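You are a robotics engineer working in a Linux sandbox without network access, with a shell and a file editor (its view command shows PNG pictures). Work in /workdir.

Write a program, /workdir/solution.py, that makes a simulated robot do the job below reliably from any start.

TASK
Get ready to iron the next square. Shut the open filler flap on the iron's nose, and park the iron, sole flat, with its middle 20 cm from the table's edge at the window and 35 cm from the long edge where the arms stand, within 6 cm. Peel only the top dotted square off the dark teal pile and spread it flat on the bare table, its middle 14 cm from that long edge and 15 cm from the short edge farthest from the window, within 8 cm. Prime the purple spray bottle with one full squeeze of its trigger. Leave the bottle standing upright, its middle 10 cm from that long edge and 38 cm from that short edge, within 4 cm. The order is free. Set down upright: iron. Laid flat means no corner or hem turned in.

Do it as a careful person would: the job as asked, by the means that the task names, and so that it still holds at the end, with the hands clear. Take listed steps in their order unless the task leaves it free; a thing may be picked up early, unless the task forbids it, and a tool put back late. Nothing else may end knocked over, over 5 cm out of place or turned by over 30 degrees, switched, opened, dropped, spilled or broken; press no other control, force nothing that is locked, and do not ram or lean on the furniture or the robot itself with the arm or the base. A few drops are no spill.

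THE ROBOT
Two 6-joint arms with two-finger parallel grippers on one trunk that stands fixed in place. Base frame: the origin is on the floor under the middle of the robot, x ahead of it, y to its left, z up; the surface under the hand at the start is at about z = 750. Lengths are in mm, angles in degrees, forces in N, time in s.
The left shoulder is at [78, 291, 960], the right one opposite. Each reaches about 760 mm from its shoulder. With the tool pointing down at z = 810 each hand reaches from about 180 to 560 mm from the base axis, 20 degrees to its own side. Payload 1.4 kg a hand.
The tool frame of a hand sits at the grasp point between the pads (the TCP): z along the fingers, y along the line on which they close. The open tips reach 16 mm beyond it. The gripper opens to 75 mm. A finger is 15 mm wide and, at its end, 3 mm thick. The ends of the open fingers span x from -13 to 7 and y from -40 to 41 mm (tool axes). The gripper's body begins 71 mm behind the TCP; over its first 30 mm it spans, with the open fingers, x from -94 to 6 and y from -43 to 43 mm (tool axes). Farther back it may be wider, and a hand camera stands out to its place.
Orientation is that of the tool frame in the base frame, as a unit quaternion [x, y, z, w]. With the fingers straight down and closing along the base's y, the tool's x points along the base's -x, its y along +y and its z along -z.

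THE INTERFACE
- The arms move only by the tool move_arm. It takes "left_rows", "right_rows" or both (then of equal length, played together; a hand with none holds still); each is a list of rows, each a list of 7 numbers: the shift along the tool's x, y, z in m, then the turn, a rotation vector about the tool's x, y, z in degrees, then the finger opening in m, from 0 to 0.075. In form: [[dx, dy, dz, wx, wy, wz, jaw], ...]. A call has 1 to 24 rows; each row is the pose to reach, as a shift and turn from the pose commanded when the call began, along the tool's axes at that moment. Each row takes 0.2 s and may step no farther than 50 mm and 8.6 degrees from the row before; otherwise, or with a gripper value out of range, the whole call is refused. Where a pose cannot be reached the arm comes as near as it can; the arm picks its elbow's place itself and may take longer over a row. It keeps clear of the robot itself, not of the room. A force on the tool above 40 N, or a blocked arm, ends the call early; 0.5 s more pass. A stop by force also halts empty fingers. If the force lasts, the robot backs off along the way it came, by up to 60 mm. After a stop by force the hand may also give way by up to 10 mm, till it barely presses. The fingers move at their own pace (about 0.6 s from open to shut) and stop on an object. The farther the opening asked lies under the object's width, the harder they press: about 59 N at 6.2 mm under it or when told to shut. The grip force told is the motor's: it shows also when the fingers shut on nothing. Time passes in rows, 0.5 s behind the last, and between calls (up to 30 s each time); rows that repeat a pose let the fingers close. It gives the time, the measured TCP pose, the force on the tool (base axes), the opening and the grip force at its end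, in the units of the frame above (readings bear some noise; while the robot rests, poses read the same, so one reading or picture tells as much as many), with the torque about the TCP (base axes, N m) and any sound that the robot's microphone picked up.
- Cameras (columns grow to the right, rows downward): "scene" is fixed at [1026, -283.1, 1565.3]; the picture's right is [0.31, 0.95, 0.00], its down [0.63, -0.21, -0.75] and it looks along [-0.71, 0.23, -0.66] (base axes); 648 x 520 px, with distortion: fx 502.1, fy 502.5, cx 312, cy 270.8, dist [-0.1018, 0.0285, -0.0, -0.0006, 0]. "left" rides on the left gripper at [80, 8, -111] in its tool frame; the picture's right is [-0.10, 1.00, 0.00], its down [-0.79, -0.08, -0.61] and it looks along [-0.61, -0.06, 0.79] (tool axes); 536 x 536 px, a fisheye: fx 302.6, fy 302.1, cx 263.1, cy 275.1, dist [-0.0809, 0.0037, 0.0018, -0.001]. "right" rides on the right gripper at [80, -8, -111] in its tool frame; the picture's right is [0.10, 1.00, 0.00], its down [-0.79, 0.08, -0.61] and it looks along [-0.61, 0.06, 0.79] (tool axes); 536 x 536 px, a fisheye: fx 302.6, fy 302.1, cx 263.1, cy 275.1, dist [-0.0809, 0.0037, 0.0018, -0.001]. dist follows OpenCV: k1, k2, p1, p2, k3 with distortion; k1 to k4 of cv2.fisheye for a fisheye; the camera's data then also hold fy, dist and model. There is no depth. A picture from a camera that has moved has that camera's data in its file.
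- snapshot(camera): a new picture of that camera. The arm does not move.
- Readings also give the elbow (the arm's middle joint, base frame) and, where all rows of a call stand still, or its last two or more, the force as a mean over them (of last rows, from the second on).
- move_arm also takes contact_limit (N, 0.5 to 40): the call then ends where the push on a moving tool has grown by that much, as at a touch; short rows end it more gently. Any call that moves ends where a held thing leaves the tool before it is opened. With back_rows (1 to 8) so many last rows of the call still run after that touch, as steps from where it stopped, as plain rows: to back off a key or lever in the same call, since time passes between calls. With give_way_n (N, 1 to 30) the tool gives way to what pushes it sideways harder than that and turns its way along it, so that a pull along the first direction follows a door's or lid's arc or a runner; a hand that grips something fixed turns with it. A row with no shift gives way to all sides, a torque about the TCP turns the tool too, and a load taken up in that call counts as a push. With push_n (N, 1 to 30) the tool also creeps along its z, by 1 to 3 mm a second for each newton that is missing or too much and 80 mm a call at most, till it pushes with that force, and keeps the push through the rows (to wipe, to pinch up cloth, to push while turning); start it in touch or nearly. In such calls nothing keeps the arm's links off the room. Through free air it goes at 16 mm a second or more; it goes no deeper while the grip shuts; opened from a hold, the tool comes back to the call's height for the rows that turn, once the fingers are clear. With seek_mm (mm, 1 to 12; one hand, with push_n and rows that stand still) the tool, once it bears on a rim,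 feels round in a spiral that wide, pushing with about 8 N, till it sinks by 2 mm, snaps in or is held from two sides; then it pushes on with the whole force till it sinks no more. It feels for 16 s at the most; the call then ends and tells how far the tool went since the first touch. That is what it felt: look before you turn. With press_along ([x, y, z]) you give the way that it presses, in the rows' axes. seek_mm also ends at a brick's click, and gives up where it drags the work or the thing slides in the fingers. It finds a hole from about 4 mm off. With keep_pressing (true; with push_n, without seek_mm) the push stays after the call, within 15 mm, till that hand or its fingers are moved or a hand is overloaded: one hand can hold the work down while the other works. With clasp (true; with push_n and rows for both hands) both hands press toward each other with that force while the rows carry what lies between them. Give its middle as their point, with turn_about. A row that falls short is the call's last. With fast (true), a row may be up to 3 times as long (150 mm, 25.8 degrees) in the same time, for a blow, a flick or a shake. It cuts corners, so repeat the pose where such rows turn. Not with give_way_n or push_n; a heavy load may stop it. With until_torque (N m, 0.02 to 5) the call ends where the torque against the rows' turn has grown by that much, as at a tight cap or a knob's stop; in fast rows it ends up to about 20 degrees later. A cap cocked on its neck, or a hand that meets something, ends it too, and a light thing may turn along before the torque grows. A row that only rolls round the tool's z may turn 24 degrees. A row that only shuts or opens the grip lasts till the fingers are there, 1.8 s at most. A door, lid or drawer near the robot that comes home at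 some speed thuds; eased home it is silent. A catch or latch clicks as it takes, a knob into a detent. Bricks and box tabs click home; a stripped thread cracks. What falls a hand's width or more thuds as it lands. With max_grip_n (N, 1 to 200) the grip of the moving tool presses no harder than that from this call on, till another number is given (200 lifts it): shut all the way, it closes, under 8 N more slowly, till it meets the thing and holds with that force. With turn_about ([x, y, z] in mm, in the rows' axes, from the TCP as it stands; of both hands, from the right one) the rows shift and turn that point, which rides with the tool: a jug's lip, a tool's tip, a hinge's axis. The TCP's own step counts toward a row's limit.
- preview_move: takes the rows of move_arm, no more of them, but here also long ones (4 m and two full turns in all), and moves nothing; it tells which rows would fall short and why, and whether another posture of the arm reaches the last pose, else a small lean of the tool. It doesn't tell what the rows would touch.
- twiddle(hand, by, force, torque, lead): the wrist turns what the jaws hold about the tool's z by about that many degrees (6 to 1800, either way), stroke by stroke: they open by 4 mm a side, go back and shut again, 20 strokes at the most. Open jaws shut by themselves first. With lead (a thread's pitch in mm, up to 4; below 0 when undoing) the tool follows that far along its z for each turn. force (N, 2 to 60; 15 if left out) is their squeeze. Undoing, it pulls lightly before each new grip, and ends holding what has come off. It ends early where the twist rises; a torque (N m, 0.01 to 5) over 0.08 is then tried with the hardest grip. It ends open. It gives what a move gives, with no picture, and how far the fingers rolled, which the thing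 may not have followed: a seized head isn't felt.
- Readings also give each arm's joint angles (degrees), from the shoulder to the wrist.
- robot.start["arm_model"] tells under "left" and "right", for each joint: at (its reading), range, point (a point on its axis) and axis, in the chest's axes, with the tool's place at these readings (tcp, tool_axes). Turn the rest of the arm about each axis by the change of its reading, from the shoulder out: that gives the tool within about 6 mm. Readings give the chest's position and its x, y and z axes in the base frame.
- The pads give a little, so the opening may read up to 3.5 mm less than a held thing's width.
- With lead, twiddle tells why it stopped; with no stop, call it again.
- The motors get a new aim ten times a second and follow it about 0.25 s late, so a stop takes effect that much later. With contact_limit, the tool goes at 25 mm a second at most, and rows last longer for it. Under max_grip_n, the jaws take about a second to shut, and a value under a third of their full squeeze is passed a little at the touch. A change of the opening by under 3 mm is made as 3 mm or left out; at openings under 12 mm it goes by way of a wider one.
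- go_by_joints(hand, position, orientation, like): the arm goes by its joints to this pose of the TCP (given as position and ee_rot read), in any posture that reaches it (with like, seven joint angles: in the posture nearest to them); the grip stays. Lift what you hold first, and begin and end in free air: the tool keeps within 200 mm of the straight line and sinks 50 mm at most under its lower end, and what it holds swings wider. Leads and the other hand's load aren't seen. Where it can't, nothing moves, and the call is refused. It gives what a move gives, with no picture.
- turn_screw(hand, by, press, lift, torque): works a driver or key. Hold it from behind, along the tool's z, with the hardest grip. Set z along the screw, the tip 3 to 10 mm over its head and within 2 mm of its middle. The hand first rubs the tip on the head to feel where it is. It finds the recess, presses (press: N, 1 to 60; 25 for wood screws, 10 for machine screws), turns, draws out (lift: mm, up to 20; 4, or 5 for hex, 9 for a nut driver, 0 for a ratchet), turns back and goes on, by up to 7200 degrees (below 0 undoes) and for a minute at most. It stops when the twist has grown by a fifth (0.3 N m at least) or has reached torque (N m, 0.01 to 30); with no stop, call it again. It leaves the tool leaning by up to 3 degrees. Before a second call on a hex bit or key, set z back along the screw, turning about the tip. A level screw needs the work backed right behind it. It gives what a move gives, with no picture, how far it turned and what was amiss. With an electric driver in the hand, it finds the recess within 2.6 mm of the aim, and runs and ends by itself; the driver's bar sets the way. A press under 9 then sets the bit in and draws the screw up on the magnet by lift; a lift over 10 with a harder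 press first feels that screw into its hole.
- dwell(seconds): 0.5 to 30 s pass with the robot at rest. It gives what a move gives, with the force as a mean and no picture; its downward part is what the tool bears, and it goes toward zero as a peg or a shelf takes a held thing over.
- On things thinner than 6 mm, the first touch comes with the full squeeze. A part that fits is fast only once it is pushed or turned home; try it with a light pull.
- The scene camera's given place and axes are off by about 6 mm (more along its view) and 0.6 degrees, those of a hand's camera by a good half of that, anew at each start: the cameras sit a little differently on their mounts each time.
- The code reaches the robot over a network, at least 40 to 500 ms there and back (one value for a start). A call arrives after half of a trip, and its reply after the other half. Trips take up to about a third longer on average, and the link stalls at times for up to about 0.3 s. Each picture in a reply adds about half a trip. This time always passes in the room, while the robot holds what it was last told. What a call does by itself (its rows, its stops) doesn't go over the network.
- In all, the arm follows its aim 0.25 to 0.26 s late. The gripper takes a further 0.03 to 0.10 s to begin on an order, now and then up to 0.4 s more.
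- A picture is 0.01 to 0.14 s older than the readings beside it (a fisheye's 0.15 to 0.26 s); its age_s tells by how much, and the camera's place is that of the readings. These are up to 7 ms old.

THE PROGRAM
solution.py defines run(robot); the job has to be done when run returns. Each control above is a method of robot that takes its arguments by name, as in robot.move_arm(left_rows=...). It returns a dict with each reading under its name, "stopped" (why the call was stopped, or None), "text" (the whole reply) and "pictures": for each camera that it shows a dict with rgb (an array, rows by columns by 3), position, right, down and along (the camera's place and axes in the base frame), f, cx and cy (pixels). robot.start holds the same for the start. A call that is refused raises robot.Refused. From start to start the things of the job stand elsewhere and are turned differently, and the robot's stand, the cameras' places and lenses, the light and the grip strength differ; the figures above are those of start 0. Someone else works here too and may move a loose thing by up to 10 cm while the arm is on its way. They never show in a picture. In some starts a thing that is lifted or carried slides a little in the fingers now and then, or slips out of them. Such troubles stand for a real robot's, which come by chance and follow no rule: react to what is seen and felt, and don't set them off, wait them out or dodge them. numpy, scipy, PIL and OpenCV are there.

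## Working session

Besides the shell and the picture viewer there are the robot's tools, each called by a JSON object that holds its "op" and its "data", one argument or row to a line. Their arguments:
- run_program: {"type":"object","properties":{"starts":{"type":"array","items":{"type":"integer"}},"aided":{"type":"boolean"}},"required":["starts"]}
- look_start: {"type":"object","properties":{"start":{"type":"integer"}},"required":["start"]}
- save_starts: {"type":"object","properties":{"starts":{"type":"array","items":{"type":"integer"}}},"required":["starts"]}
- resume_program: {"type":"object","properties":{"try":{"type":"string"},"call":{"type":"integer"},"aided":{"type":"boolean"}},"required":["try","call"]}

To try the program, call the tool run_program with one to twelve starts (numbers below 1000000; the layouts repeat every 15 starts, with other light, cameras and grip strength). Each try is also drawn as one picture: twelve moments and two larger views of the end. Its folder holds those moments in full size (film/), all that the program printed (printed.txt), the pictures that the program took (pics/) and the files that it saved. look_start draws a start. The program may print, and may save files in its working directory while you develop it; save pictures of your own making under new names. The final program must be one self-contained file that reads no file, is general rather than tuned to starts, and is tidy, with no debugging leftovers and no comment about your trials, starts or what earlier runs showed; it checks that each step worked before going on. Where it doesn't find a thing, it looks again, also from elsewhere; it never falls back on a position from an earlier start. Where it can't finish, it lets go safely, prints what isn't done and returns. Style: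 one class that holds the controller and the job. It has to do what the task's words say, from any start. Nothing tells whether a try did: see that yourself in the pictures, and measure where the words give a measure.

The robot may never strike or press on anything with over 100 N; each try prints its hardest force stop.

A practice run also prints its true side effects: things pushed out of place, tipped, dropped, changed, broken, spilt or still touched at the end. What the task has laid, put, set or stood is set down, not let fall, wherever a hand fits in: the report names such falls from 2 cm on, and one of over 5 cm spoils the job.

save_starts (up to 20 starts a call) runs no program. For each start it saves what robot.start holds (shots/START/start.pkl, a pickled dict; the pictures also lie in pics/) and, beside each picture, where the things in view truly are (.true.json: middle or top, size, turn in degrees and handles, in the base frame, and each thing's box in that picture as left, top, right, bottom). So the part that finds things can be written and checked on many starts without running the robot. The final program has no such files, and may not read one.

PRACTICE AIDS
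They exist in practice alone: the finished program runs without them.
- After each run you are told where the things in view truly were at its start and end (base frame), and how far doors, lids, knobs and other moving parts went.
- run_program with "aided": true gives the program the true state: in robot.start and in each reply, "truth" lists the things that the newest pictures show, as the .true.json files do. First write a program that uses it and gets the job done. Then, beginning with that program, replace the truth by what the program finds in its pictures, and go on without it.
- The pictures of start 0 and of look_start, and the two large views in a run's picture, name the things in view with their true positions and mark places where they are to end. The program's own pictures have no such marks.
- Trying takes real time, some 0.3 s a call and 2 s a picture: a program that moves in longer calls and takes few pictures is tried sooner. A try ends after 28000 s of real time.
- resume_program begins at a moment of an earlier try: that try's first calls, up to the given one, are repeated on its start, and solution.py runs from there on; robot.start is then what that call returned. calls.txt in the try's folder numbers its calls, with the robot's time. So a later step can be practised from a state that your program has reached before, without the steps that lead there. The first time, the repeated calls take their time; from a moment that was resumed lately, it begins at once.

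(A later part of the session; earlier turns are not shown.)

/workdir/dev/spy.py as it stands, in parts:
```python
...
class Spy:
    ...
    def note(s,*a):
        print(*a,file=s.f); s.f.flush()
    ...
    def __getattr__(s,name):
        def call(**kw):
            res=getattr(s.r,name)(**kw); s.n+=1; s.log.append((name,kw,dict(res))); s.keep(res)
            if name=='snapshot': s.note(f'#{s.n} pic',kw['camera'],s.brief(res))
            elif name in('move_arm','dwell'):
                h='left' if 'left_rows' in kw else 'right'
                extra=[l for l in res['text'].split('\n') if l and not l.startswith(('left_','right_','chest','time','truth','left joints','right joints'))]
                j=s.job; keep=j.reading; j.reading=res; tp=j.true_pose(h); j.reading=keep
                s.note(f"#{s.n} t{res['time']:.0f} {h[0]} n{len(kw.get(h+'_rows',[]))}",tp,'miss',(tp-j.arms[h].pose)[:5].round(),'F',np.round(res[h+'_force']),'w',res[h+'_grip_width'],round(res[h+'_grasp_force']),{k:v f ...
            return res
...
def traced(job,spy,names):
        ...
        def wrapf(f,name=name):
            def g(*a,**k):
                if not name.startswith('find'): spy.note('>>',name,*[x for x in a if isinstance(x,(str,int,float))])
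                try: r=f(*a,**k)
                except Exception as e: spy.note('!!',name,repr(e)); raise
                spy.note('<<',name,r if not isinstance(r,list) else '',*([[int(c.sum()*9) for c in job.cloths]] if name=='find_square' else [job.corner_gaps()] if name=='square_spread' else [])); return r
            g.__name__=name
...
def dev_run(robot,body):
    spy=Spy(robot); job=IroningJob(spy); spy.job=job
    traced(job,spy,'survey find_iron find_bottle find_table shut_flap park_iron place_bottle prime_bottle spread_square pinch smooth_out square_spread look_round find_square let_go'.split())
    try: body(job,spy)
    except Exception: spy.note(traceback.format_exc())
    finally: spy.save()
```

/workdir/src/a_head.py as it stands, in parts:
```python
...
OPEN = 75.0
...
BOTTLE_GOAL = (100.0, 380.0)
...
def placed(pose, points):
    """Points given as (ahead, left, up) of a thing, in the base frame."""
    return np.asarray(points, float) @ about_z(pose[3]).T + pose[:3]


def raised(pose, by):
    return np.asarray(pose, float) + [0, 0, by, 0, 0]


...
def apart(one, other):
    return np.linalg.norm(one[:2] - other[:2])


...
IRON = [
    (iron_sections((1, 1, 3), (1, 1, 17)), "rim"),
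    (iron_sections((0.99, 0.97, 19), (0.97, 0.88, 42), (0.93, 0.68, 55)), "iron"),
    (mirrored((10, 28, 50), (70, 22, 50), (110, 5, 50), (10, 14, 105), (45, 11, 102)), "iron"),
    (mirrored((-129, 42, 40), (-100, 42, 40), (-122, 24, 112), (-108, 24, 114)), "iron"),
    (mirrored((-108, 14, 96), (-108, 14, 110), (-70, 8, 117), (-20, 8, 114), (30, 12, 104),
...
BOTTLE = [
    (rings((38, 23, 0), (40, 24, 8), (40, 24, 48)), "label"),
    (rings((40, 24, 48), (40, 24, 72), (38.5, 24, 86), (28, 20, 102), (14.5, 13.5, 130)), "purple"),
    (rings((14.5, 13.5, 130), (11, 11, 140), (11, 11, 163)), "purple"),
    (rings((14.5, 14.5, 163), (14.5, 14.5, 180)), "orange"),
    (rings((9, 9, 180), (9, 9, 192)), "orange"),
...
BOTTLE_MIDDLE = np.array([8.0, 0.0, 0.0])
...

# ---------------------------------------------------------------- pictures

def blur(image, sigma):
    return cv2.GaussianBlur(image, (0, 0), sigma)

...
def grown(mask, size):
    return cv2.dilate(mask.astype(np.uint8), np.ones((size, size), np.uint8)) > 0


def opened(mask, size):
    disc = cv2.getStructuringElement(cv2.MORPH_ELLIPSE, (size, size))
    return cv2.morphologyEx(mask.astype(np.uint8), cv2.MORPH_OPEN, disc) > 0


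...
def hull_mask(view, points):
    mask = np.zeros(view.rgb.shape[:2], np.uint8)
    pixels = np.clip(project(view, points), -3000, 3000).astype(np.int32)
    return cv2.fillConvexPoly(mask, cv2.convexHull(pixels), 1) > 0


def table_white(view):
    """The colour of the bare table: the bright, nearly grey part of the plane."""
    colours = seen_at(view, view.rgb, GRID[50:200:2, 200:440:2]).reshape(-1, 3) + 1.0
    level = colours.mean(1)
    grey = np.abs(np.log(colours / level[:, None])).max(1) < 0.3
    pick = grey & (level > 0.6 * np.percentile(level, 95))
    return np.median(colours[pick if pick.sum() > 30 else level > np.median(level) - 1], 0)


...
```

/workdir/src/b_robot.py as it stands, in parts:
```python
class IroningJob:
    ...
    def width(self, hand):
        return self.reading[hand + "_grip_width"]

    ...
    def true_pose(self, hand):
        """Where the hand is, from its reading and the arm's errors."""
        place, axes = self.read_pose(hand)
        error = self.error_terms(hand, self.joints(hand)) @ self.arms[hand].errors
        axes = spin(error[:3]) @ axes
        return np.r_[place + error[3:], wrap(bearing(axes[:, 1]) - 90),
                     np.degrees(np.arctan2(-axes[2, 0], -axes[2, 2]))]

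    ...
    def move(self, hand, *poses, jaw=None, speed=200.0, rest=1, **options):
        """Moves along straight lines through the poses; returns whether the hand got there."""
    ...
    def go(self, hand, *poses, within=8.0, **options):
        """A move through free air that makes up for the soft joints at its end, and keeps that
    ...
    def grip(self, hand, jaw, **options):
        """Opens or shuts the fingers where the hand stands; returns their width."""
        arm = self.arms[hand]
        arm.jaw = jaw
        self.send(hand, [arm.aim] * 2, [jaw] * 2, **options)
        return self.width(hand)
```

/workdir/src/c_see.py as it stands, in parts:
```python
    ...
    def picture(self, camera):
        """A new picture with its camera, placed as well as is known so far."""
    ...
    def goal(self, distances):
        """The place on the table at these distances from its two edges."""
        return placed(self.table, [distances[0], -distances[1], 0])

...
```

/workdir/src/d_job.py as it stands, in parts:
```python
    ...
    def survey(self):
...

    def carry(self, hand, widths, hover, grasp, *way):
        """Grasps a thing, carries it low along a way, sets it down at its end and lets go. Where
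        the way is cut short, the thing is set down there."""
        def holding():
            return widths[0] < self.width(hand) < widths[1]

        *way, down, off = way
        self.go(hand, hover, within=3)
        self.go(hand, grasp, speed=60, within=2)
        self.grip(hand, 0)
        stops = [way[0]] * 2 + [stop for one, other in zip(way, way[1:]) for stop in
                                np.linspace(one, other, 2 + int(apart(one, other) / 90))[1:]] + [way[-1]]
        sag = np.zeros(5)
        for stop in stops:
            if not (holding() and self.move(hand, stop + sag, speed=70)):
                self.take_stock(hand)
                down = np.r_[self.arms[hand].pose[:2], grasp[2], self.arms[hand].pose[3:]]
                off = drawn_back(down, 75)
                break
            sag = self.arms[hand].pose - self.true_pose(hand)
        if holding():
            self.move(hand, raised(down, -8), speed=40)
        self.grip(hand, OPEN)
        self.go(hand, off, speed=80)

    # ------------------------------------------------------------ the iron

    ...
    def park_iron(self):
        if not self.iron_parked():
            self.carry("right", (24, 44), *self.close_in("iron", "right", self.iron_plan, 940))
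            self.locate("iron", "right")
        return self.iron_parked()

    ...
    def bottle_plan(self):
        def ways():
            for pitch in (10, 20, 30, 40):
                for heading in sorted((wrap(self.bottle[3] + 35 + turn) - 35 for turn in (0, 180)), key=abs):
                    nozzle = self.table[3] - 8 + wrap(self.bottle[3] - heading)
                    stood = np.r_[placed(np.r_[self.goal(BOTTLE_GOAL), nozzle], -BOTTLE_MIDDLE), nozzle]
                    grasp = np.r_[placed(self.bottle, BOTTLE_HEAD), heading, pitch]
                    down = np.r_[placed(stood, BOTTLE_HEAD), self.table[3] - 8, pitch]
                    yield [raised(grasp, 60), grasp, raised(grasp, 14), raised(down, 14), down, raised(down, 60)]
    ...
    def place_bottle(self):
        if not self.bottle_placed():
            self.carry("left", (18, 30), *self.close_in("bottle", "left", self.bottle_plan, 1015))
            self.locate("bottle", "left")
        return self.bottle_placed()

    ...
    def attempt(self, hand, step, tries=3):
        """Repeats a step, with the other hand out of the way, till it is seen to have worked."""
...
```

```bash
cd /workdir && python3 - <<'E'
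def sub(p,a,b):
    s=open(p).read(); assert s.count(a)==1,(p,a,s.count(a)); open(p,'w').write(s.replace(a,b))
A,B,C,D=['src/'+x for x in('a_head.py','b_robot.py','c_see.py','d_job.py')]
s=open(D).read(); i=s.index('    def carry('); j=s.index('    # ------------------------------------------------------------ the iron')
s=s[:i]+'''    def carry(self, thing, hand, widths, hover, grasp, *way):
        """Grasps a thing, carries it low along a way, sets it down at its end and lets go. If it
        slides in the fingers or the hand is held up, it is set down on the way."""
        def holding():
            return widths[0] < self.width(hand) < widths[1]

        *way, down, off = way
        self.go(hand, hover, within=3)
        self.go(hand, grasp, speed=60, within=2)
        self.grip(hand, 0)
        taken = self.picture(hand)
        outline = shape_mask(taken, SHAPES[thing], getattr(self, thing))
        stops = [way[0]] * 2 + [stop for one, other in zip(way, way[1:]) for stop in
                                np.linspace(one, other, 2 + int(apart(one, other) / 50))[1:]] + [way[-1]]
        sag = np.zeros(5)
        for stop in stops:
            last = self.true_pose(hand)
            if not (holding() and self.move(hand, stop + sag, speed=70)):
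                last = self.true_pose(hand)
            elif changed_pixels(taken, self.picture(hand), outline) < SLID_PIXELS:
                sag = self.arms[hand].pose - self.true_pose(hand)
                continue
            down = np.r_[last[:2], down[2], last[3:]]
            break
        if holding():
            self.move(hand, raised(down, -8), speed=40)
        self.grip(hand, OPEN)
        free = self.true_pose(hand)
        self.go(hand, np.r_[free[:2], off[2], free[3:]], speed=80)

'''+s[j:]
open(D,'w').write(s)
sub(D,'self.carry("right", (24, 44)','self.carry("iron", "right", (24, 44)')
sub(D,'self.carry("left", (18, 30)','self.carry("bottle", "left", (18, 30)')
sub(D,'''                    stood = np.r_[placed(np.r_[self.goal(BOTTLE_GOAL), nozzle], -BOTTLE_MIDDLE), nozzle]
''','''                    middle = np.r_[self.goal(BOTTLE_GOAL)[:2], self.bottle[2], nozzle]
                    stood = np.r_[placed(middle, -BOTTLE_MIDDLE), nozzle]
''')
sub(A,'''def table_white(view):''','''def shape_mask(view, shape, pose):
    return np.any([hull_mask(view, placed(pose, points)) for points, _ in shape], 0)


def changed_pixels(one, other, outline):
    """How many pixels well inside an outline have another colour in the other view."""
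    changed = np.linalg.norm(one.chroma - other.chroma, axis=-1) > 0.3
    return opened(changed & one.clear & other.clear & ~grown(~outline, 15), 5).sum()


def table_white(view):''')
sub(A,'''

# ---------------------------------------------------------------- pictures
''','''SHAPES = dict(iron=IRON, bottle=BOTTLE)
SLID_PIXELS = 1e9


# ---------------------------------------------------------------- pictures
''')
s=open('dev/spy.py').read()
if 'changed_pixels' not in s:
    s=s.replace("    try: body(job,spy)","""    global changed_pixels
    cp=changed_pixels
    def changed_pixels(*a):
        n=cp(*a); spy.note('changed',n); return n
    try: body(job,spy)""")
    s=s.replace("spy.note('<<',name,r if not isinstance(r,list) else ''","spy.note('<<',name,r if not isinstance(r,list) else ''")
    s=s.replace("' '.join(extra)[:200]","' '.join(x for x in extra if not x.startswith('stops so'))[:200]")
    open('dev/spy.py','w').write(s)
E
cat > dev/x4.py <<'E'
def run(robot):
    def body(j,spy):
        j.survey()
        j.attempt("left", j.place_bottle); j.attempt("right", j.shut_flap); j.attempt("right", j.park_iron); j.attempt("right", j.prime_bottle)
        j.attempt("left", j.look_round)
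    dev_run(robot,body)
E
sed -n '/^OPEN_FLAP/,/pictures/p' src/a_head.py; dev/build.sh dev/spy.py dev/x4.py
```

```text
OPEN_FLAP = [(np.array([flap_point(78, along) + [0, side * half, 0] for side in (-1, 1)
                        for along, half in ((2, 11), (15, 14), (35, 13), (64, 6))]), "iron")]
SHAPES = dict(iron=IRON, bottle=BOTTLE)
SLID_PIXELS = 1e9


# ---------------------------------------------------------------- pictures
```

{"op": "run_program", "data": {
  "starts": [19,22,29,20,23,25],
  "aided": true
}}

```text
start 19: the program ran to its end; ended at 138 s after 113 calls; force stops 0; side effects: none; picture: runs/011_start19/film.png
truly, at the start (base frame, mm): iron filler flap middle [398.0, -135.0, 874.0], turned to 78.6 degrees (shut 0.0, open 100.0); iron middle [391.0, -203.0, 813.0], turned -96.0 degrees; white table top [737.0, -75.0, 750.0], turned -90.0 degrees; top dotted square middle [566.0, 157.0, 755.0], its own corners [[428.0, 244.0, 754.0], [460.0, 43.0, 755.0], [700.0, 68.0, 755.0], [679.0, 275.0, 753.0]], 100% lying open; table front corner top [340.0, 400.0, 750.0], turned -90.0 degrees; small spray bottle trigger middle [308.0, 58.0, 930.0], turned to -0.0 degrees (shut 0.0, open 20.0); small spray bottle middle [336.0, 70.0, 862.0], turned 22.0 degrees; iron heat dial middle [386.0, -246.0, 815.0], turned to 0.0 degrees (shut 0.0, open 270.0); iron spray button middle [383.0, -199.0, 868.0], slid to -0.0 (shut 0.0, open 5.0); iron steam button middle [400.0, -201.0, 868.0], slid to -0.0 (shut 0.0, open 5.0); iron steam knob middle [394.0, -174.0, 866.0], turned to 0.0 degrees (shut 0.0, open 90.0); pale napkin middle [395.0, -264.0, 755.0], its own corners [[272.0, -185.0, 754.0], [314.0, -375.0, 755.0],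 [509.0, -360.0, 754.0], [498.0, -151.0, 755.0]], 91% lying open; dotted square middle [565.0, 163.0, 753.0], its own corners [[444.0, 265.0, 752.0], [463.0, 37.0, 754.0], [700.0, 62.0, 753.0], [653.0, 286.0, 752.0]], 100% lying open; dotted square middle [567.0, 155.0, 754.0], its own corners [[430.0, 243.0, 753.0], [460.0, 39.0, 754.0], [701.0, 63.0, 754.0], [678.0, 274.0, 752.0]], 100% lying open; dotted square middle [566.0, 152.0, 752.0], its own corners [[430.0, 243.0, 751.0], [458.0, 29.0, 752.0], [698.0, 60.0, 751.0], [677.0, 274.0, 751.0]], 100% lying open; dotted square middle [565.0, 162.0, 752.0], its own corners [[444.0, 266.0, 751.0], [467.0, 31.0, 752.0], [703.0, 62.0, 752.0], [648.0, 289.0, 751.0]], 100% lying open
truly, at the end (base frame, mm): iron filler flap middle [607.0, -500.0, 838.0], turned to -0.0 degrees (shut 0.0, open 100.0); iron middle [540.0, -499.0, 811.0], turned 179.0 degrees; white table top [737.0, -75.0, 750.0], turned -90.0 degrees; top dotted square middle [566.0, 157.0, 755.0], its own corners [[428.0, 244.0, 754.0], [460.0, 43.0, 755.0], [700.0, 68.0, 755.0], [679.0, 275.0, 753.0]], 100% lying open; table front corner top [340.0, 400.0, 750.0], turned -90.0 degrees; small spray bottle trigger middle [267.0, 175.0, 930.0], turned to -0.0 degrees (shut 0.0, open 20.0); small spray bottle middle [298.0, 175.0, 862.0], turned -2.0 degrees; iron spray button middle [543.0, -490.0, 867.0], slid to -0.0 (shut 0.0, open 5.0); iron steam button middle [543.0, -507.0, 867.0], slid to -0.0 (shut 0.0, open 5.0); iron heat dial middle [497.0, -498.0, 814.0], turned to 0.0 degrees (shut 0.0, open 270.0); iron steam knob middle [570.0, -499.0, 865.0], turned to 0.0 degrees (shut 0.0, open 90.0); pale napkin middle [394.0, -264.0, 756.0], its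 own corners [[271.0, -181.0, 754.0], [312.0, -377.0, 755.0], [509.0, -360.0, 754.0], [499.0, -151.0, 755.0]], 93% lying open; striped blanket middle [598.0, -355.0, 752.0], its own corners [[239.0, 1.0, 752.0], [268.0, -716.0, 749.0], [951.0, -711.0, 752.0], [936.0, 7.0, 752.0]], 100% lying open; dotted square middle [565.0, 166.0, 751.0], its own corners [[443.0, 270.0, 750.0], [466.0, 35.0, 751.0], [702.0, 67.0, 751.0], [651.0, 292.0, 750.0]], 100% lying open; dotted square middle [565.0, 163.0, 753.0], its own corners [[444.0, 265.0, 752.0], [463.0, 37.0, 754.0], [700.0, 62.0, 753.0], [653.0, 286.0, 752.0]], 100% lying open
truly, parts that move: iron filler flap turns from 0 (shut) to 100 (open) degrees: 78.6 at the start, -0 to 78.6 on the way, -0 at the end; small spray bottle trigger turns from 0 (shut) to 20 (open) degrees: -0 at the start, -0 to 20 on the way, -0 at the end; iron heat dial turns from 0 (shut) to 270 (open) degrees: 0 at the start, 0 to 0 on the way, 0 at the end; iron spray button slides from 0 (shut) to 5 (open) mm: -0 at the start, -0 to -0 on the way, -0 at the end; iron steam button slides from 0 (shut) to 5 (open) mm: -0 at the start, -0 to -0 on the way, -0 at the end; iron steam knob turns from 0 (shut) to 90 (open) degrees: 0 at the start, 0 to 0 on the way, 0 at the end

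start 22: the program ran to its end; ended at 159 s after 119 calls; force stops 0; side effects: none; picture: runs/011_start22/film.png
truly, at the start (base frame, mm): iron filler flap middle [411.0, -132.0, 874.0], turned to 78.5 degrees (shut 0.0, open 100.0); iron middle [349.0, -161.0, 813.0], turned -155.0 degrees; white table top [687.0, -25.0, 750.0], turned -90.0 degrees; top dotted square middle [516.0, 207.0, 755.0], its own corners [[378.0, 294.0, 754.0], [410.0, 93.0, 755.0], [650.0, 118.0, 755.0], [629.0, 325.0, 753.0]], 100% lying open; table front corner top [290.0, 450.0, 750.0], turned -90.0 degrees; small spray bottle trigger middle [270.0, 125.0, 930.0], turned to -0.0 degrees (shut 0.0, open 20.0); small spray bottle middle [301.0, 121.0, 862.0], turned -7.0 degrees; iron steam button middle [355.0, -167.0, 868.0], slid to -0.0 (shut 0.0, open 5.0); iron heat dial middle [310.0, -180.0, 815.0], turned to 0.0 degrees (shut 0.0, open 270.0); iron spray button middle [348.0, -152.0, 868.0], slid to -0.0 (shut 0.0, open 5.0); iron steam knob middle [376.0, -148.0, 867.0], turned to 0.0 degrees (shut 0.0, open 90.0); pale napkin middle [330.0, -213.0, 754.0], its own corners [[212.0, -115.0, 754.0], [218.0, -322.0, 755.0], [449.0, -312.0, 754.0], [441.0, -103.0, 754.0]], 100% lying open; dotted square middle [515.0, 213.0, 753.0], its own corners [[394.0, 315.0, 752.0], [413.0, 87.0, 754.0], [650.0, 112.0, 753.0], [603.0, 336.0, 752.0]], 100% lying open; dotted square middle [517.0, 205.0, 754.0], its own corners [[380.0, 293.0, 753.0], [410.0, 89.0, 754.0], [651.0, 113.0, 754.0], [628.0, 324.0, 752.0]], 100% lying open; dotted square middle [516.0, 202.0, 752.0], its own corners [[380.0, 293.0, 751.0], [408.0, 79.0, 752.0], [648.0, 110.0, 751.0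], [627.0, 324.0, 751.0]], 100% lying open; dotted square middle [515.0, 212.0, 752.0], its own corners [[394.0, 316.0, 751.0], [417.0, 81.0, 752.0], [653.0, 112.0, 752.0], [598.0, 339.0, 751.0]], 100% lying open
truly, at the end (base frame, mm): iron filler flap middle [564.0, -451.0, 838.0], turned to -0.0 degrees (shut 0.0, open 100.0); iron middle [496.0, -450.0, 811.0], turned 179.0 degrees; white table top [687.0, -25.0, 750.0], turned -90.0 degrees; top dotted square middle [516.0, 207.0, 755.0], its own corners [[378.0, 294.0, 754.0], [410.0, 93.0, 755.0], [650.0, 118.0, 755.0], [629.0, 325.0, 753.0]], 100% lying open; table front corner top [290.0, 450.0, 750.0], turned -90.0 degrees; small spray bottle trigger middle [216.0, 224.0, 930.0], turned to -0.0 degrees (shut 0.0, open 20.0); small spray bottle middle [246.0, 223.0, 862.0], turned -2.0 degrees; iron steam button middle [499.0, -459.0, 867.0], slid to -0.0 (shut 0.0, open 5.0); iron spray button middle [499.0, -442.0, 867.0], slid to -0.0 (shut 0.0, open 5.0); iron heat dial middle [453.0, -450.0, 814.0], turned to 0.0 degrees (shut 0.0, open 270.0); iron steam knob middle [526.0, -451.0, 865.0], turned to 0.0 degrees (shut 0.0, open 90.0); pale napkin middle [330.0, -213.0, 755.0], its own corners [[212.0, -115.0, 754.0], [218.0, -323.0, 755.0], [449.0, -312.0, 754.0], [441.0, -103.0, 754.0]], 100% lying open; striped blanket middle [547.0, -305.0, 752.0], its own corners [[188.0, 53.0, 752.0], [216.0, -668.0, 748.0], [900.0, -661.0, 752.0], [886.0, 57.0, 752.0]], 100% lying open; dotted square middle [515.0, 213.0, 753.0], its own corners [[394.0, 315.0, 752.0], [413.0, 87.0, 754.0], [650.0, 112.0, 753.0], [603.0, 336.0, 752.0]], 100% lying open; dotted square middle [516.0, 216.0, 751.0], its own corners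 [[393.0, 320.0, 750.0], [416.0, 85.0, 751.0], [652.0, 117.0, 751.0], [601.0, 342.0, 750.0]], 100% lying open; dotted square middle [515.0, 212.0, 752.0], its own corners [[394.0, 316.0, 751.0], [417.0, 81.0, 752.0], [653.0, 112.0, 752.0], [598.0, 339.0, 751.0]], 100% lying open
truly, parts that move: iron filler flap turns from 0 (shut) to 100 (open) degrees: 78.5 at the start, -0 to 78.5 on the way, -0 at the end; small spray bottle trigger turns from 0 (shut) to 20 (open) degrees: -0 at the start, -0 to 20 on the way, -0 at the end; iron steam button slides from 0 (shut) to 5 (open) mm: -0 at the start, -0 to -0 on the way, -0 at the end; iron heat dial turns from 0 (shut) to 270 (open) degrees: 0 at the start, 0 to 0 on the way, 0 at the end; iron spray button slides from 0 (shut) to 5 (open) mm: -0 at the start, -0 to -0 on the way, -0 at the end; iron steam knob turns from 0 (shut) to 90 (open) degrees: 0 at the start, 0 to 0 on the way, 0 at the end

start 29: the program ran to its end; ended at 134 s after 111 calls; force stops 0; side effects: none; picture: runs/011_start29/film.png
truly, at the start (base frame, mm): iron filler flap middle [452.0, -150.0, 874.0], turned to 78.5 degrees (shut 0.0, open 100.0); iron middle [433.0, -215.0, 813.0], turned -106.0 degrees; white table top [737.0, -25.0, 750.0], turned -90.0 degrees; top dotted square middle [566.0, 207.0, 755.0], its own corners [[428.0, 294.0, 754.0], [460.0, 93.0, 755.0], [700.0, 118.0, 755.0], [679.0, 325.0, 753.0]], 100% lying open; table front corner top [340.0, 450.0, 750.0], turned -90.0 degrees; small spray bottle trigger middle [226.0, 120.0, 930.0], turned to -0.0 degrees (shut 0.0, open 20.0); small spray bottle middle [257.0, 118.0, 862.0], turned -4.0 degrees; iron heat dial middle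 [421.0, -257.0, 815.0], turned to 0.0 degrees (shut 0.0, open 270.0); iron spray button middle [426.0, -210.0, 868.0], slid to -0.0 (shut 0.0, open 5.0); iron steam button middle [442.0, -215.0, 868.0], slid to -0.0 (shut 0.0, open 5.0); iron steam knob middle [441.0, -187.0, 867.0], turned to 0.0 degrees (shut 0.0, open 90.0); pale napkin middle [379.0, -210.0, 755.0], its own corners [[261.0, -115.0, 754.0], [272.0, -324.0, 755.0], [502.0, -303.0, 754.0], [479.0, -96.0, 754.0]], 100% lying open; dotted square middle [565.0, 213.0, 753.0], its own corners [[444.0, 315.0, 752.0], [463.0, 87.0, 754.0], [700.0, 112.0, 753.0], [653.0, 336.0, 752.0]], 100% lying open; dotted square middle [566.0, 202.0, 752.0], its own corners [[430.0, 293.0, 751.0], [458.0, 79.0, 752.0], [698.0, 110.0, 751.0], [677.0, 324.0, 751.0]], 100% lying open; dotted square middle [567.0, 205.0, 754.0], its own corners [[430.0, 293.0, 753.0], [460.0, 89.0, 754.0], [701.0, 113.0, 754.0], [678.0, 324.0, 752.0]], 100% lying open; dotted square middle [565.0, 212.0, 752.0], its own corners [[444.0, 316.0, 751.0], [467.0, 81.0, 752.0], [703.0, 112.0, 752.0], [648.0, 339.0, 751.0]], 100% lying open
truly, at the end (base frame, mm): iron filler flap middle [613.0, -448.0, 838.0], turned to -0.0 degrees (shut 0.0, open 100.0); iron middle [545.0, -448.0, 811.0], turned 180.0 degrees; white table top [737.0, -25.0, 750.0], turned -90.0 degrees; top dotted square middle [566.0, 207.0, 755.0], its own corners [[428.0, 294.0, 754.0], [460.0, 93.0, 755.0], [700.0, 118.0, 755.0], [679.0, 325.0, 753.0]], 100% lying open; table front corner top [340.0, 450.0, 750.0], turned -90.0 degrees; small spray bottle trigger middle [265.0, 220.0, 930.0], turned to -0.0 degrees (shut 0.0, open 20.0); small spray bottle middle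 [296.0, 220.0, 862.0], turned 0.0 degrees; iron steam button middle [548.0, -456.0, 867.0], slid to -0.0 (shut 0.0, open 5.0); iron spray button middle [549.0, -439.0, 867.0], slid to -0.0 (shut 0.0, open 5.0); iron heat dial middle [502.0, -448.0, 814.0], turned to 0.0 degrees (shut 0.0, open 270.0); iron steam knob middle [575.0, -448.0, 865.0], turned to 0.0 degrees (shut 0.0, open 90.0); pale napkin middle [379.0, -210.0, 755.0], its own corners [[261.0, -115.0, 754.0], [272.0, -324.0, 755.0], [502.0, -304.0, 754.0], [480.0, -96.0, 754.0]], 100% lying open; striped blanket middle [597.0, -305.0, 752.0], its own corners [[238.0, 53.0, 752.0], [258.0, -669.0, 750.0], [951.0, -661.0, 752.0], [936.0, 57.0, 752.0]], 100% lying open; dotted square middle [565.0, 213.0, 753.0], its own corners [[444.0, 315.0, 752.0], [463.0, 87.0, 754.0], [700.0, 112.0, 753.0], [653.0, 336.0, 752.0]], 100% lying open; dotted square middle [566.0, 216.0, 751.0], its own corners [[443.0, 320.0, 750.0], [466.0, 85.0, 751.0], [702.0, 117.0, 751.0], [651.0, 342.0, 750.0]], 100% lying open; dotted square middle [565.0, 212.0, 752.0], its own corners [[444.0, 316.0, 751.0], [467.0, 81.0, 752.0], [703.0, 112.0, 752.0], [648.0, 339.0, 751.0]], 100% lying open
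truly, parts that move: iron filler flap turns from 0 (shut) to 100 (open) degrees: 78.5 at the start, -0 to 78.5 on the way, -0 at the end; small spray bottle trigger turns from 0 (shut) to 20 (open) degrees: -0 at the start, -0 to 20 on the way, -0 at the end; iron heat dial turns from 0 (shut) to 270 (open) degrees: 0 at the start, 0 to 0 on the way, 0 at the end; iron spray button slides from 0 (shut) to 5 (open) mm: -0 at the start, -0 to -0 on the way, -0 at the end; iron steam button slides from 0 (shut) to 5 (open) mm: -0 at the start, -0 to -0 on the way, -0 at the end; iron steam knob turns from 0 (shut) to 90 (open) degrees: 0 at the start, 0 to 0 on the way, 0 at the end

start 20: the program ran to its end; ended at 150 s after 107 calls; force stops 0; side effects: none; picture: runs/011_start20/film.png
truly, at the start (base frame, mm): iron filler flap middle [392.0, -174.0, 875.0], turned to 78.5 degrees (shut 0.0, open 100.0); iron middle [352.0, -229.0, 813.0], turned -126.0 degrees; white table top [737.0, -25.0, 750.0], turned -90.0 degrees; top dotted square middle [566.0, 207.0, 755.0], its own corners [[428.0, 294.0, 754.0], [460.0, 93.0, 755.0], [700.0, 118.0, 755.0], [679.0, 325.0, 753.0]], 100% lying open; table front corner top [340.0, 450.0, 750.0], turned -90.0 degrees; small spray bottle trigger middle [256.0, 115.0, 930.0], turned to -0.0 degrees (shut 0.0, open 20.0); small spray bottle middle [286.0, 108.0, 862.0], turned -13.0 degrees; iron heat dial middle [326.0, -264.0, 815.0], turned to 0.0 degrees (shut 0.0, open 270.0); iron steam button middle [360.0, -231.0, 868.0], slid to -0.0 (shut 0.0, open 5.0); iron spray button middle [347.0, -221.0, 868.0], slid to -0.0 (shut 0.0, open 5.0); iron steam knob middle [369.0, -205.0,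 867.0], turned to 0.0 degrees (shut 0.0, open 90.0); pale napkin middle [382.0, -213.0, 754.0], its own corners [[263.0, -115.0, 754.0], [275.0, -322.0, 757.0], [499.0, -312.0, 754.0], [493.0, -103.0, 754.0]], 100% lying open; dotted square middle [565.0, 213.0, 753.0], its own corners [[444.0, 315.0, 752.0], [463.0, 87.0, 754.0], [700.0, 112.0, 753.0], [653.0, 336.0, 752.0]], 100% lying open; dotted square middle [566.0, 202.0, 752.0], its own corners [[430.0, 293.0, 751.0], [458.0, 79.0, 752.0], [698.0, 110.0, 751.0], [677.0, 324.0, 751.0]], 100% lying open; dotted square middle [567.0, 205.0, 754.0], its own corners [[430.0, 293.0, 753.0], [460.0, 89.0, 754.0], [701.0, 113.0, 754.0], [678.0, 324.0, 752.0]], 100% lying open; dotted square middle [565.0, 212.0, 752.0], its own corners [[444.0, 316.0, 751.0], [467.0, 81.0, 752.0], [703.0, 112.0, 752.0], [648.0, 339.0, 751.0]], 100% lying open
truly, at the end (base frame, mm): iron filler flap middle [613.0, -441.0, 838.0], turned to -0.0 degrees (shut 0.0, open 100.0); iron middle [546.0, -442.0, 811.0], turned -180.0 degrees; white table top [737.0, -25.0, 750.0], turned -90.0 degrees; top dotted square middle [566.0, 207.0, 755.0], its own corners [[428.0, 294.0, 754.0], [460.0, 93.0, 755.0], [700.0, 118.0, 755.0], [679.0, 325.0, 753.0]], 100% lying open; table front corner top [340.0, 450.0, 750.0], turned -90.0 degrees; small spray bottle trigger middle [263.0, 227.0, 930.0], turned to -0.0 degrees (shut 0.0, open 20.0); small spray bottle middle [294.0, 225.0, 862.0], turned -4.0 degrees; iron steam button middle [549.0, -450.0, 867.0], slid to -0.0 (shut 0.0, open 5.0); iron spray button middle [549.0, -433.0, 867.0], slid to -0.0 (shut 0.0, open 5.0); iron heat dial middle [503.0, -442.0, 814.0], turned to 0.0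 degrees (shut 0.0, open 270.0); iron steam knob middle [576.0, -442.0, 865.0], turned to 0.0 degrees (shut 0.0, open 90.0); pale napkin middle [382.0, -213.0, 755.0], its own corners [[263.0, -115.0, 754.0], [273.0, -323.0, 755.0], [499.0, -312.0, 754.0], [493.0, -103.0, 754.0]], 100% lying open; dotted square middle [565.0, 213.0, 753.0], its own corners [[444.0, 315.0, 752.0], [463.0, 87.0, 754.0], [700.0, 112.0, 753.0], [653.0, 336.0, 752.0]], 100% lying open; dotted square middle [566.0, 216.0, 751.0], its own corners [[443.0, 320.0, 750.0], [466.0, 85.0, 751.0], [702.0, 117.0, 751.0], [651.0, 342.0, 750.0]], 100% lying open; dotted square middle [565.0, 212.0, 752.0], its own corners [[444.0, 316.0, 751.0], [467.0, 81.0, 752.0], [703.0, 112.0, 752.0], [648.0, 339.0, 751.0]], 100% lying open; dotted square middle [567.0, 205.0, 754.0], its own corners [[430.0, 293.0, 753.0], [460.0, 89.0, 754.0], [701.0, 113.0, 754.0], [678.0, 324.0, 752.0]], 100% lying open
truly, parts that move: iron filler flap turns from 0 (shut) to 100 (open) degrees: 78.5 at the start, -0 to 78.5 on the way, -0 at the end; small spray bottle trigger turns from 0 (shut) to 20 (open) degrees: -0 at the start, -0 to 20 on the way, -0 at the end; iron heat dial turns from 0 (shut) to 270 (open) degrees: 0 at the start, 0 to 0 on the way, 0 at the end; iron steam button slides from 0 (shut) to 5 (open) mm: -0 at the start, -0 to -0 on the way, -0 at the end; iron spray button slides from 0 (shut) to 5 (open) mm: -0 at the start, -0 to -0 on the way, -0 at the end; iron steam knob turns from 0 (shut) to 90 (open) degrees: 0 at the start, 0 to 0 on the way, 0 at the end

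start 23: the program ran to its end; ended at 153 s after 119 calls; force stops 0; side effects: none; picture: runs/011_start23/film.png
truly, at the start (base frame, mm): iron filler flap middle [373.0, -157.0, 875.0], turned to 79.0 degrees (shut 0.0, open 100.0); iron middle [312.0, -185.0, 812.0], turned -155.0 degrees; white table top [738.0, -25.0, 750.0], turned -90.0 degrees; top dotted square middle [566.0, 208.0, 755.0], its own corners [[428.0, 294.0, 754.0], [460.0, 93.0, 755.0], [700.0, 118.0, 755.0], [679.0, 325.0, 753.0]], 100% lying open; table front corner top [340.0, 450.0, 750.0], turned -90.0 degrees; small spray bottle trigger middle [263.0, 139.0, 930.0], turned to -0.0 degrees (shut 0.0, open 20.0); small spray bottle middle [289.0, 122.0, 862.0], turned -32.0 degrees; iron steam button middle [317.0, -192.0, 868.0], slid to -0.0 (shut 0.0, open 5.0); iron spray button middle [310.0, -176.0, 868.0], slid to -0.0 (shut 0.0, open 5.0); iron heat dial middle [272.0, -203.0, 814.0], turned to 0.0 degrees (shut 0.0, open 270.0); iron steam knob middle [338.0, -173.0, 867.0], turned to 0.0 degrees (shut 0.0, open 90.0); pale napkin middle [381.0, -214.0, 754.0], its own corners [[263.0, -118.0, 754.0], [270.0, -322.0, 755.0], [500.0, -313.0, 754.0], [492.0, -103.0, 754.0]], 100% lying open; dotted square middle [566.0, 202.0, 752.0], its own corners [[429.0, 293.0, 751.0], [458.0, 79.0, 752.0], [698.0, 110.0, 751.0], [677.0, 324.0, 751.0]], 100% lying open; dotted square middle [565.0, 213.0, 753.0], its own corners [[444.0, 315.0, 752.0], [463.0, 87.0, 754.0], [700.0, 112.0, 753.0], [653.0, 336.0, 752.0]], 100% lying open; dotted square middle [567.0, 205.0, 754.0], its own corners [[430.0, 293.0, 753.0], [460.0, 89.0, 754.0], [701.0, 113.0, 754.0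], [678.0, 324.0, 752.0]], 100% lying open; dotted square middle [565.0, 212.0, 752.0], its own corners [[444.0, 316.0, 751.0], [467.0, 82.0, 752.0], [703.0, 112.0, 752.0], [648.0, 339.0, 751.0]], 100% lying open
truly, at the end (base frame, mm): iron filler flap middle [607.0, -450.0, 838.0], turned to -0.0 degrees (shut 0.0, open 100.0); iron middle [540.0, -449.0, 811.0], turned 179.0 degrees; white table top [738.0, -25.0, 750.0], turned -90.0 degrees; top dotted square middle [566.0, 208.0, 755.0], its own corners [[428.0, 294.0, 754.0], [460.0, 93.0, 755.0], [700.0, 118.0, 755.0], [679.0, 325.0, 753.0]], 100% lying open; table front corner top [340.0, 450.0, 750.0], turned -90.0 degrees; small spray bottle trigger middle [267.0, 223.0, 930.0], turned to -0.0 degrees (shut 0.0, open 20.0); small spray bottle middle [298.0, 223.0, 862.0], turned -1.0 degrees; iron steam button middle [543.0, -458.0, 867.0], slid to -0.0 (shut 0.0, open 5.0); iron spray button middle [543.0, -441.0, 867.0], slid to -0.0 (shut 0.0, open 5.0); iron heat dial middle [496.0, -449.0, 814.0], turned to 0.0 degrees (shut 0.0, open 270.0); iron steam knob middle [569.0, -450.0, 865.0], turned to 0.0 degrees (shut 0.0, open 90.0); pale napkin middle [381.0, -214.0, 755.0], its own corners [[263.0, -118.0, 754.0], [270.0, -322.0, 755.0], [500.0, -313.0, 754.0], [492.0, -103.0, 754.0]], 100% lying open; striped blanket middle [598.0, -305.0, 752.0], its own corners [[238.0, 52.0, 752.0], [320.0, -651.0, 751.0], [951.0, -661.0, 752.0], [936.0, 57.0, 752.0]], 100% lying open; dotted square middle [565.0, 213.0, 753.0], its own corners [[444.0, 315.0, 752.0], [463.0, 87.0, 754.0], [700.0, 112.0, 753.0], [653.0, 336.0, 752.0]], 100% lying open; dotted square middle [565.0, 216.0, 751.0], its own corners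 [[443.0, 320.0, 750.0], [466.0, 85.0, 751.0], [702.0, 117.0, 751.0], [651.0, 342.0, 750.0]], 100% lying open; dotted square middle [565.0, 212.0, 752.0], its own corners [[444.0, 316.0, 751.0], [467.0, 82.0, 752.0], [703.0, 112.0, 752.0], [648.0, 339.0, 751.0]], 100% lying open
truly, parts that move: iron filler flap turns from 0 (shut) to 100 (open) degrees: 79 at the start, -0 to 79 on the way, -0 at the end; small spray bottle trigger turns from 0 (shut) to 20 (open) degrees: -0 at the start, -0 to 20 on the way, -0 at the end; iron steam button slides from 0 (shut) to 5 (open) mm: -0 at the start, -0 to -0 on the way, -0 at the end; iron spray button slides from 0 (shut) to 5 (open) mm: -0 at the start, -0 to -0 on the way, -0 at the end; iron heat dial turns from 0 (shut) to 270 (open) degrees: 0 at the start, 0 to 0 on the way, 0 at the end; iron steam knob turns from 0 (shut) to 90 (open) degrees: 0 at the start, 0 to 0 on the way, 0 at the end

start 25: the program ran to its end; ended at 128 s after 109 calls; force stops 0; side effects: none; picture: runs/011_start25/film.png
truly, at the start (base frame, mm): iron filler flap middle [392.0, -206.0, 875.0], turned to 78.7 degrees (shut 0.0, open 100.0); iron middle [327.0, -228.0, 813.0], turned -161.0 degrees; white table top [737.0, -25.0, 750.0], turned -90.0 degrees; top dotted square middle [566.0, 207.0, 755.0], its own corners [[428.0, 294.0, 754.0], [460.0, 93.0, 755.0], [700.0, 118.0, 755.0], [679.0, 325.0, 753.0]], 100% lying open; table front corner top [340.0, 450.0, 750.0], turned -90.0 degrees; small spray bottle trigger middle [276.0, 165.0, 930.0], turned to -0.0 degrees (shut 0.0, open 20.0); small spray bottle middle [256.0, 142.0, 862.0], turned -132.0 degrees; iron spray button middle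 [327.0, -219.0, 868.0], slid to -0.0 (shut 0.0, open 5.0); iron steam knob middle [355.0, -218.0, 867.0], turned to 0.0 degrees (shut 0.0, open 90.0); iron steam button middle [333.0, -235.0, 868.0], slid to -0.0 (shut 0.0, open 5.0); iron heat dial middle [286.0, -242.0, 815.0], turned to 0.0 degrees (shut 0.0, open 270.0); pale napkin middle [378.0, -212.0, 754.0], its own corners [[261.0, -112.0, 754.0], [264.0, -319.0, 756.0], [495.0, -313.0, 754.0], [492.0, -103.0, 754.0]], 100% lying open; dotted square middle [566.0, 202.0, 752.0], its own corners [[430.0, 293.0, 751.0], [458.0, 79.0, 752.0], [698.0, 110.0, 751.0], [677.0, 324.0, 751.0]], 100% lying open; dotted square middle [565.0, 213.0, 753.0], its own corners [[444.0, 315.0, 752.0], [463.0, 87.0, 754.0], [700.0, 112.0, 753.0], [653.0, 336.0, 752.0]], 100% lying open; dotted square middle [567.0, 205.0, 754.0], its own corners [[430.0, 293.0, 753.0], [460.0, 89.0, 754.0], [701.0, 113.0, 754.0], [678.0, 324.0, 752.0]], 100% lying open; dotted square middle [567.0, 203.0, 753.0], its own corners [[429.0, 295.0, 751.0], [461.0, 83.0, 753.0], [702.0, 109.0, 753.0], [678.0, 325.0, 751.0]], 100% lying open
truly, at the end (base frame, mm): iron filler flap middle [610.0, -444.0, 838.0], turned to -0.0 degrees (shut 0.0, open 100.0); iron middle [543.0, -444.0, 811.0], turned 179.0 degrees; white table top [737.0, -25.0, 750.0], turned -90.0 degrees; top dotted square middle [566.0, 207.0, 755.0], its own corners [[428.0, 294.0, 754.0], [460.0, 93.0, 755.0], [700.0, 118.0, 755.0], [679.0, 325.0, 753.0]], 100% lying open; table front corner top [340.0, 450.0, 750.0], turned -90.0 degrees; small spray bottle trigger middle [324.0, 211.0, 930.0], turned to -0.0 degrees (shut 0.0, open 20.0); small spray bottle middle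 [295.0, 221.0, 862.0], turned 161.0 degrees; iron steam button middle [546.0, -452.0, 867.0], slid to -0.0 (shut 0.0, open 5.0); iron spray button middle [546.0, -435.0, 867.0], slid to -0.0 (shut 0.0, open 5.0); iron heat dial middle [500.0, -443.0, 814.0], turned to 0.0 degrees (shut 0.0, open 270.0); iron steam knob middle [573.0, -444.0, 865.0], turned to 0.0 degrees (shut 0.0, open 90.0); pale napkin middle [378.0, -212.0, 755.0], its own corners [[261.0, -112.0, 754.0], [264.0, -319.0, 755.0], [495.0, -313.0, 754.0], [492.0, -103.0, 754.0]], 100% lying open; striped blanket middle [598.0, -305.0, 752.0], its own corners [[238.0, 53.0, 752.0], [286.0, -664.0, 748.0], [951.0, -661.0, 752.0], [936.0, 57.0, 752.0]], 100% lying open; dotted square middle [565.0, 213.0, 753.0], its own corners [[444.0, 315.0, 752.0], [463.0, 87.0, 754.0], [700.0, 112.0, 753.0], [653.0, 336.0, 752.0]], 100% lying open; dotted square middle [566.0, 216.0, 751.0], its own corners [[443.0, 320.0, 750.0], [466.0, 85.0, 751.0], [702.0, 117.0, 751.0], [651.0, 342.0, 750.0]], 100% lying open; dotted square middle [565.0, 212.0, 752.0], its own corners [[444.0, 316.0, 751.0], [467.0, 81.0, 752.0], [703.0, 112.0, 752.0], [648.0, 339.0, 751.0]], 100% lying open
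truly, parts that move: iron filler flap turns from 0 (shut) to 100 (open) degrees: 78.7 at the start, -0 to 78.7 on the way, -0 at the end; small spray bottle trigger turns from 0 (shut) to 20 (open) degrees: -0 at the start, -0 to 20 on the way, -0 at the end; iron spray button slides from 0 (shut) to 5 (open) mm: -0 at the start, -0 to -0 on the way, -0 at the end; iron steam knob turns from 0 (shut) to 90 (open) degrees: 0 at the start, 0 to 0 on the way, 0 at the end; iron steam button slides from 0 (shut) to 5 (open) mm: -0 at the start, -0 to -0 on the way, -0 at the end; iron heat dial turns from 0 (shut) to 270 (open) degrees: 0 at the start, 0 to 0 on the way, 0 at the end
```

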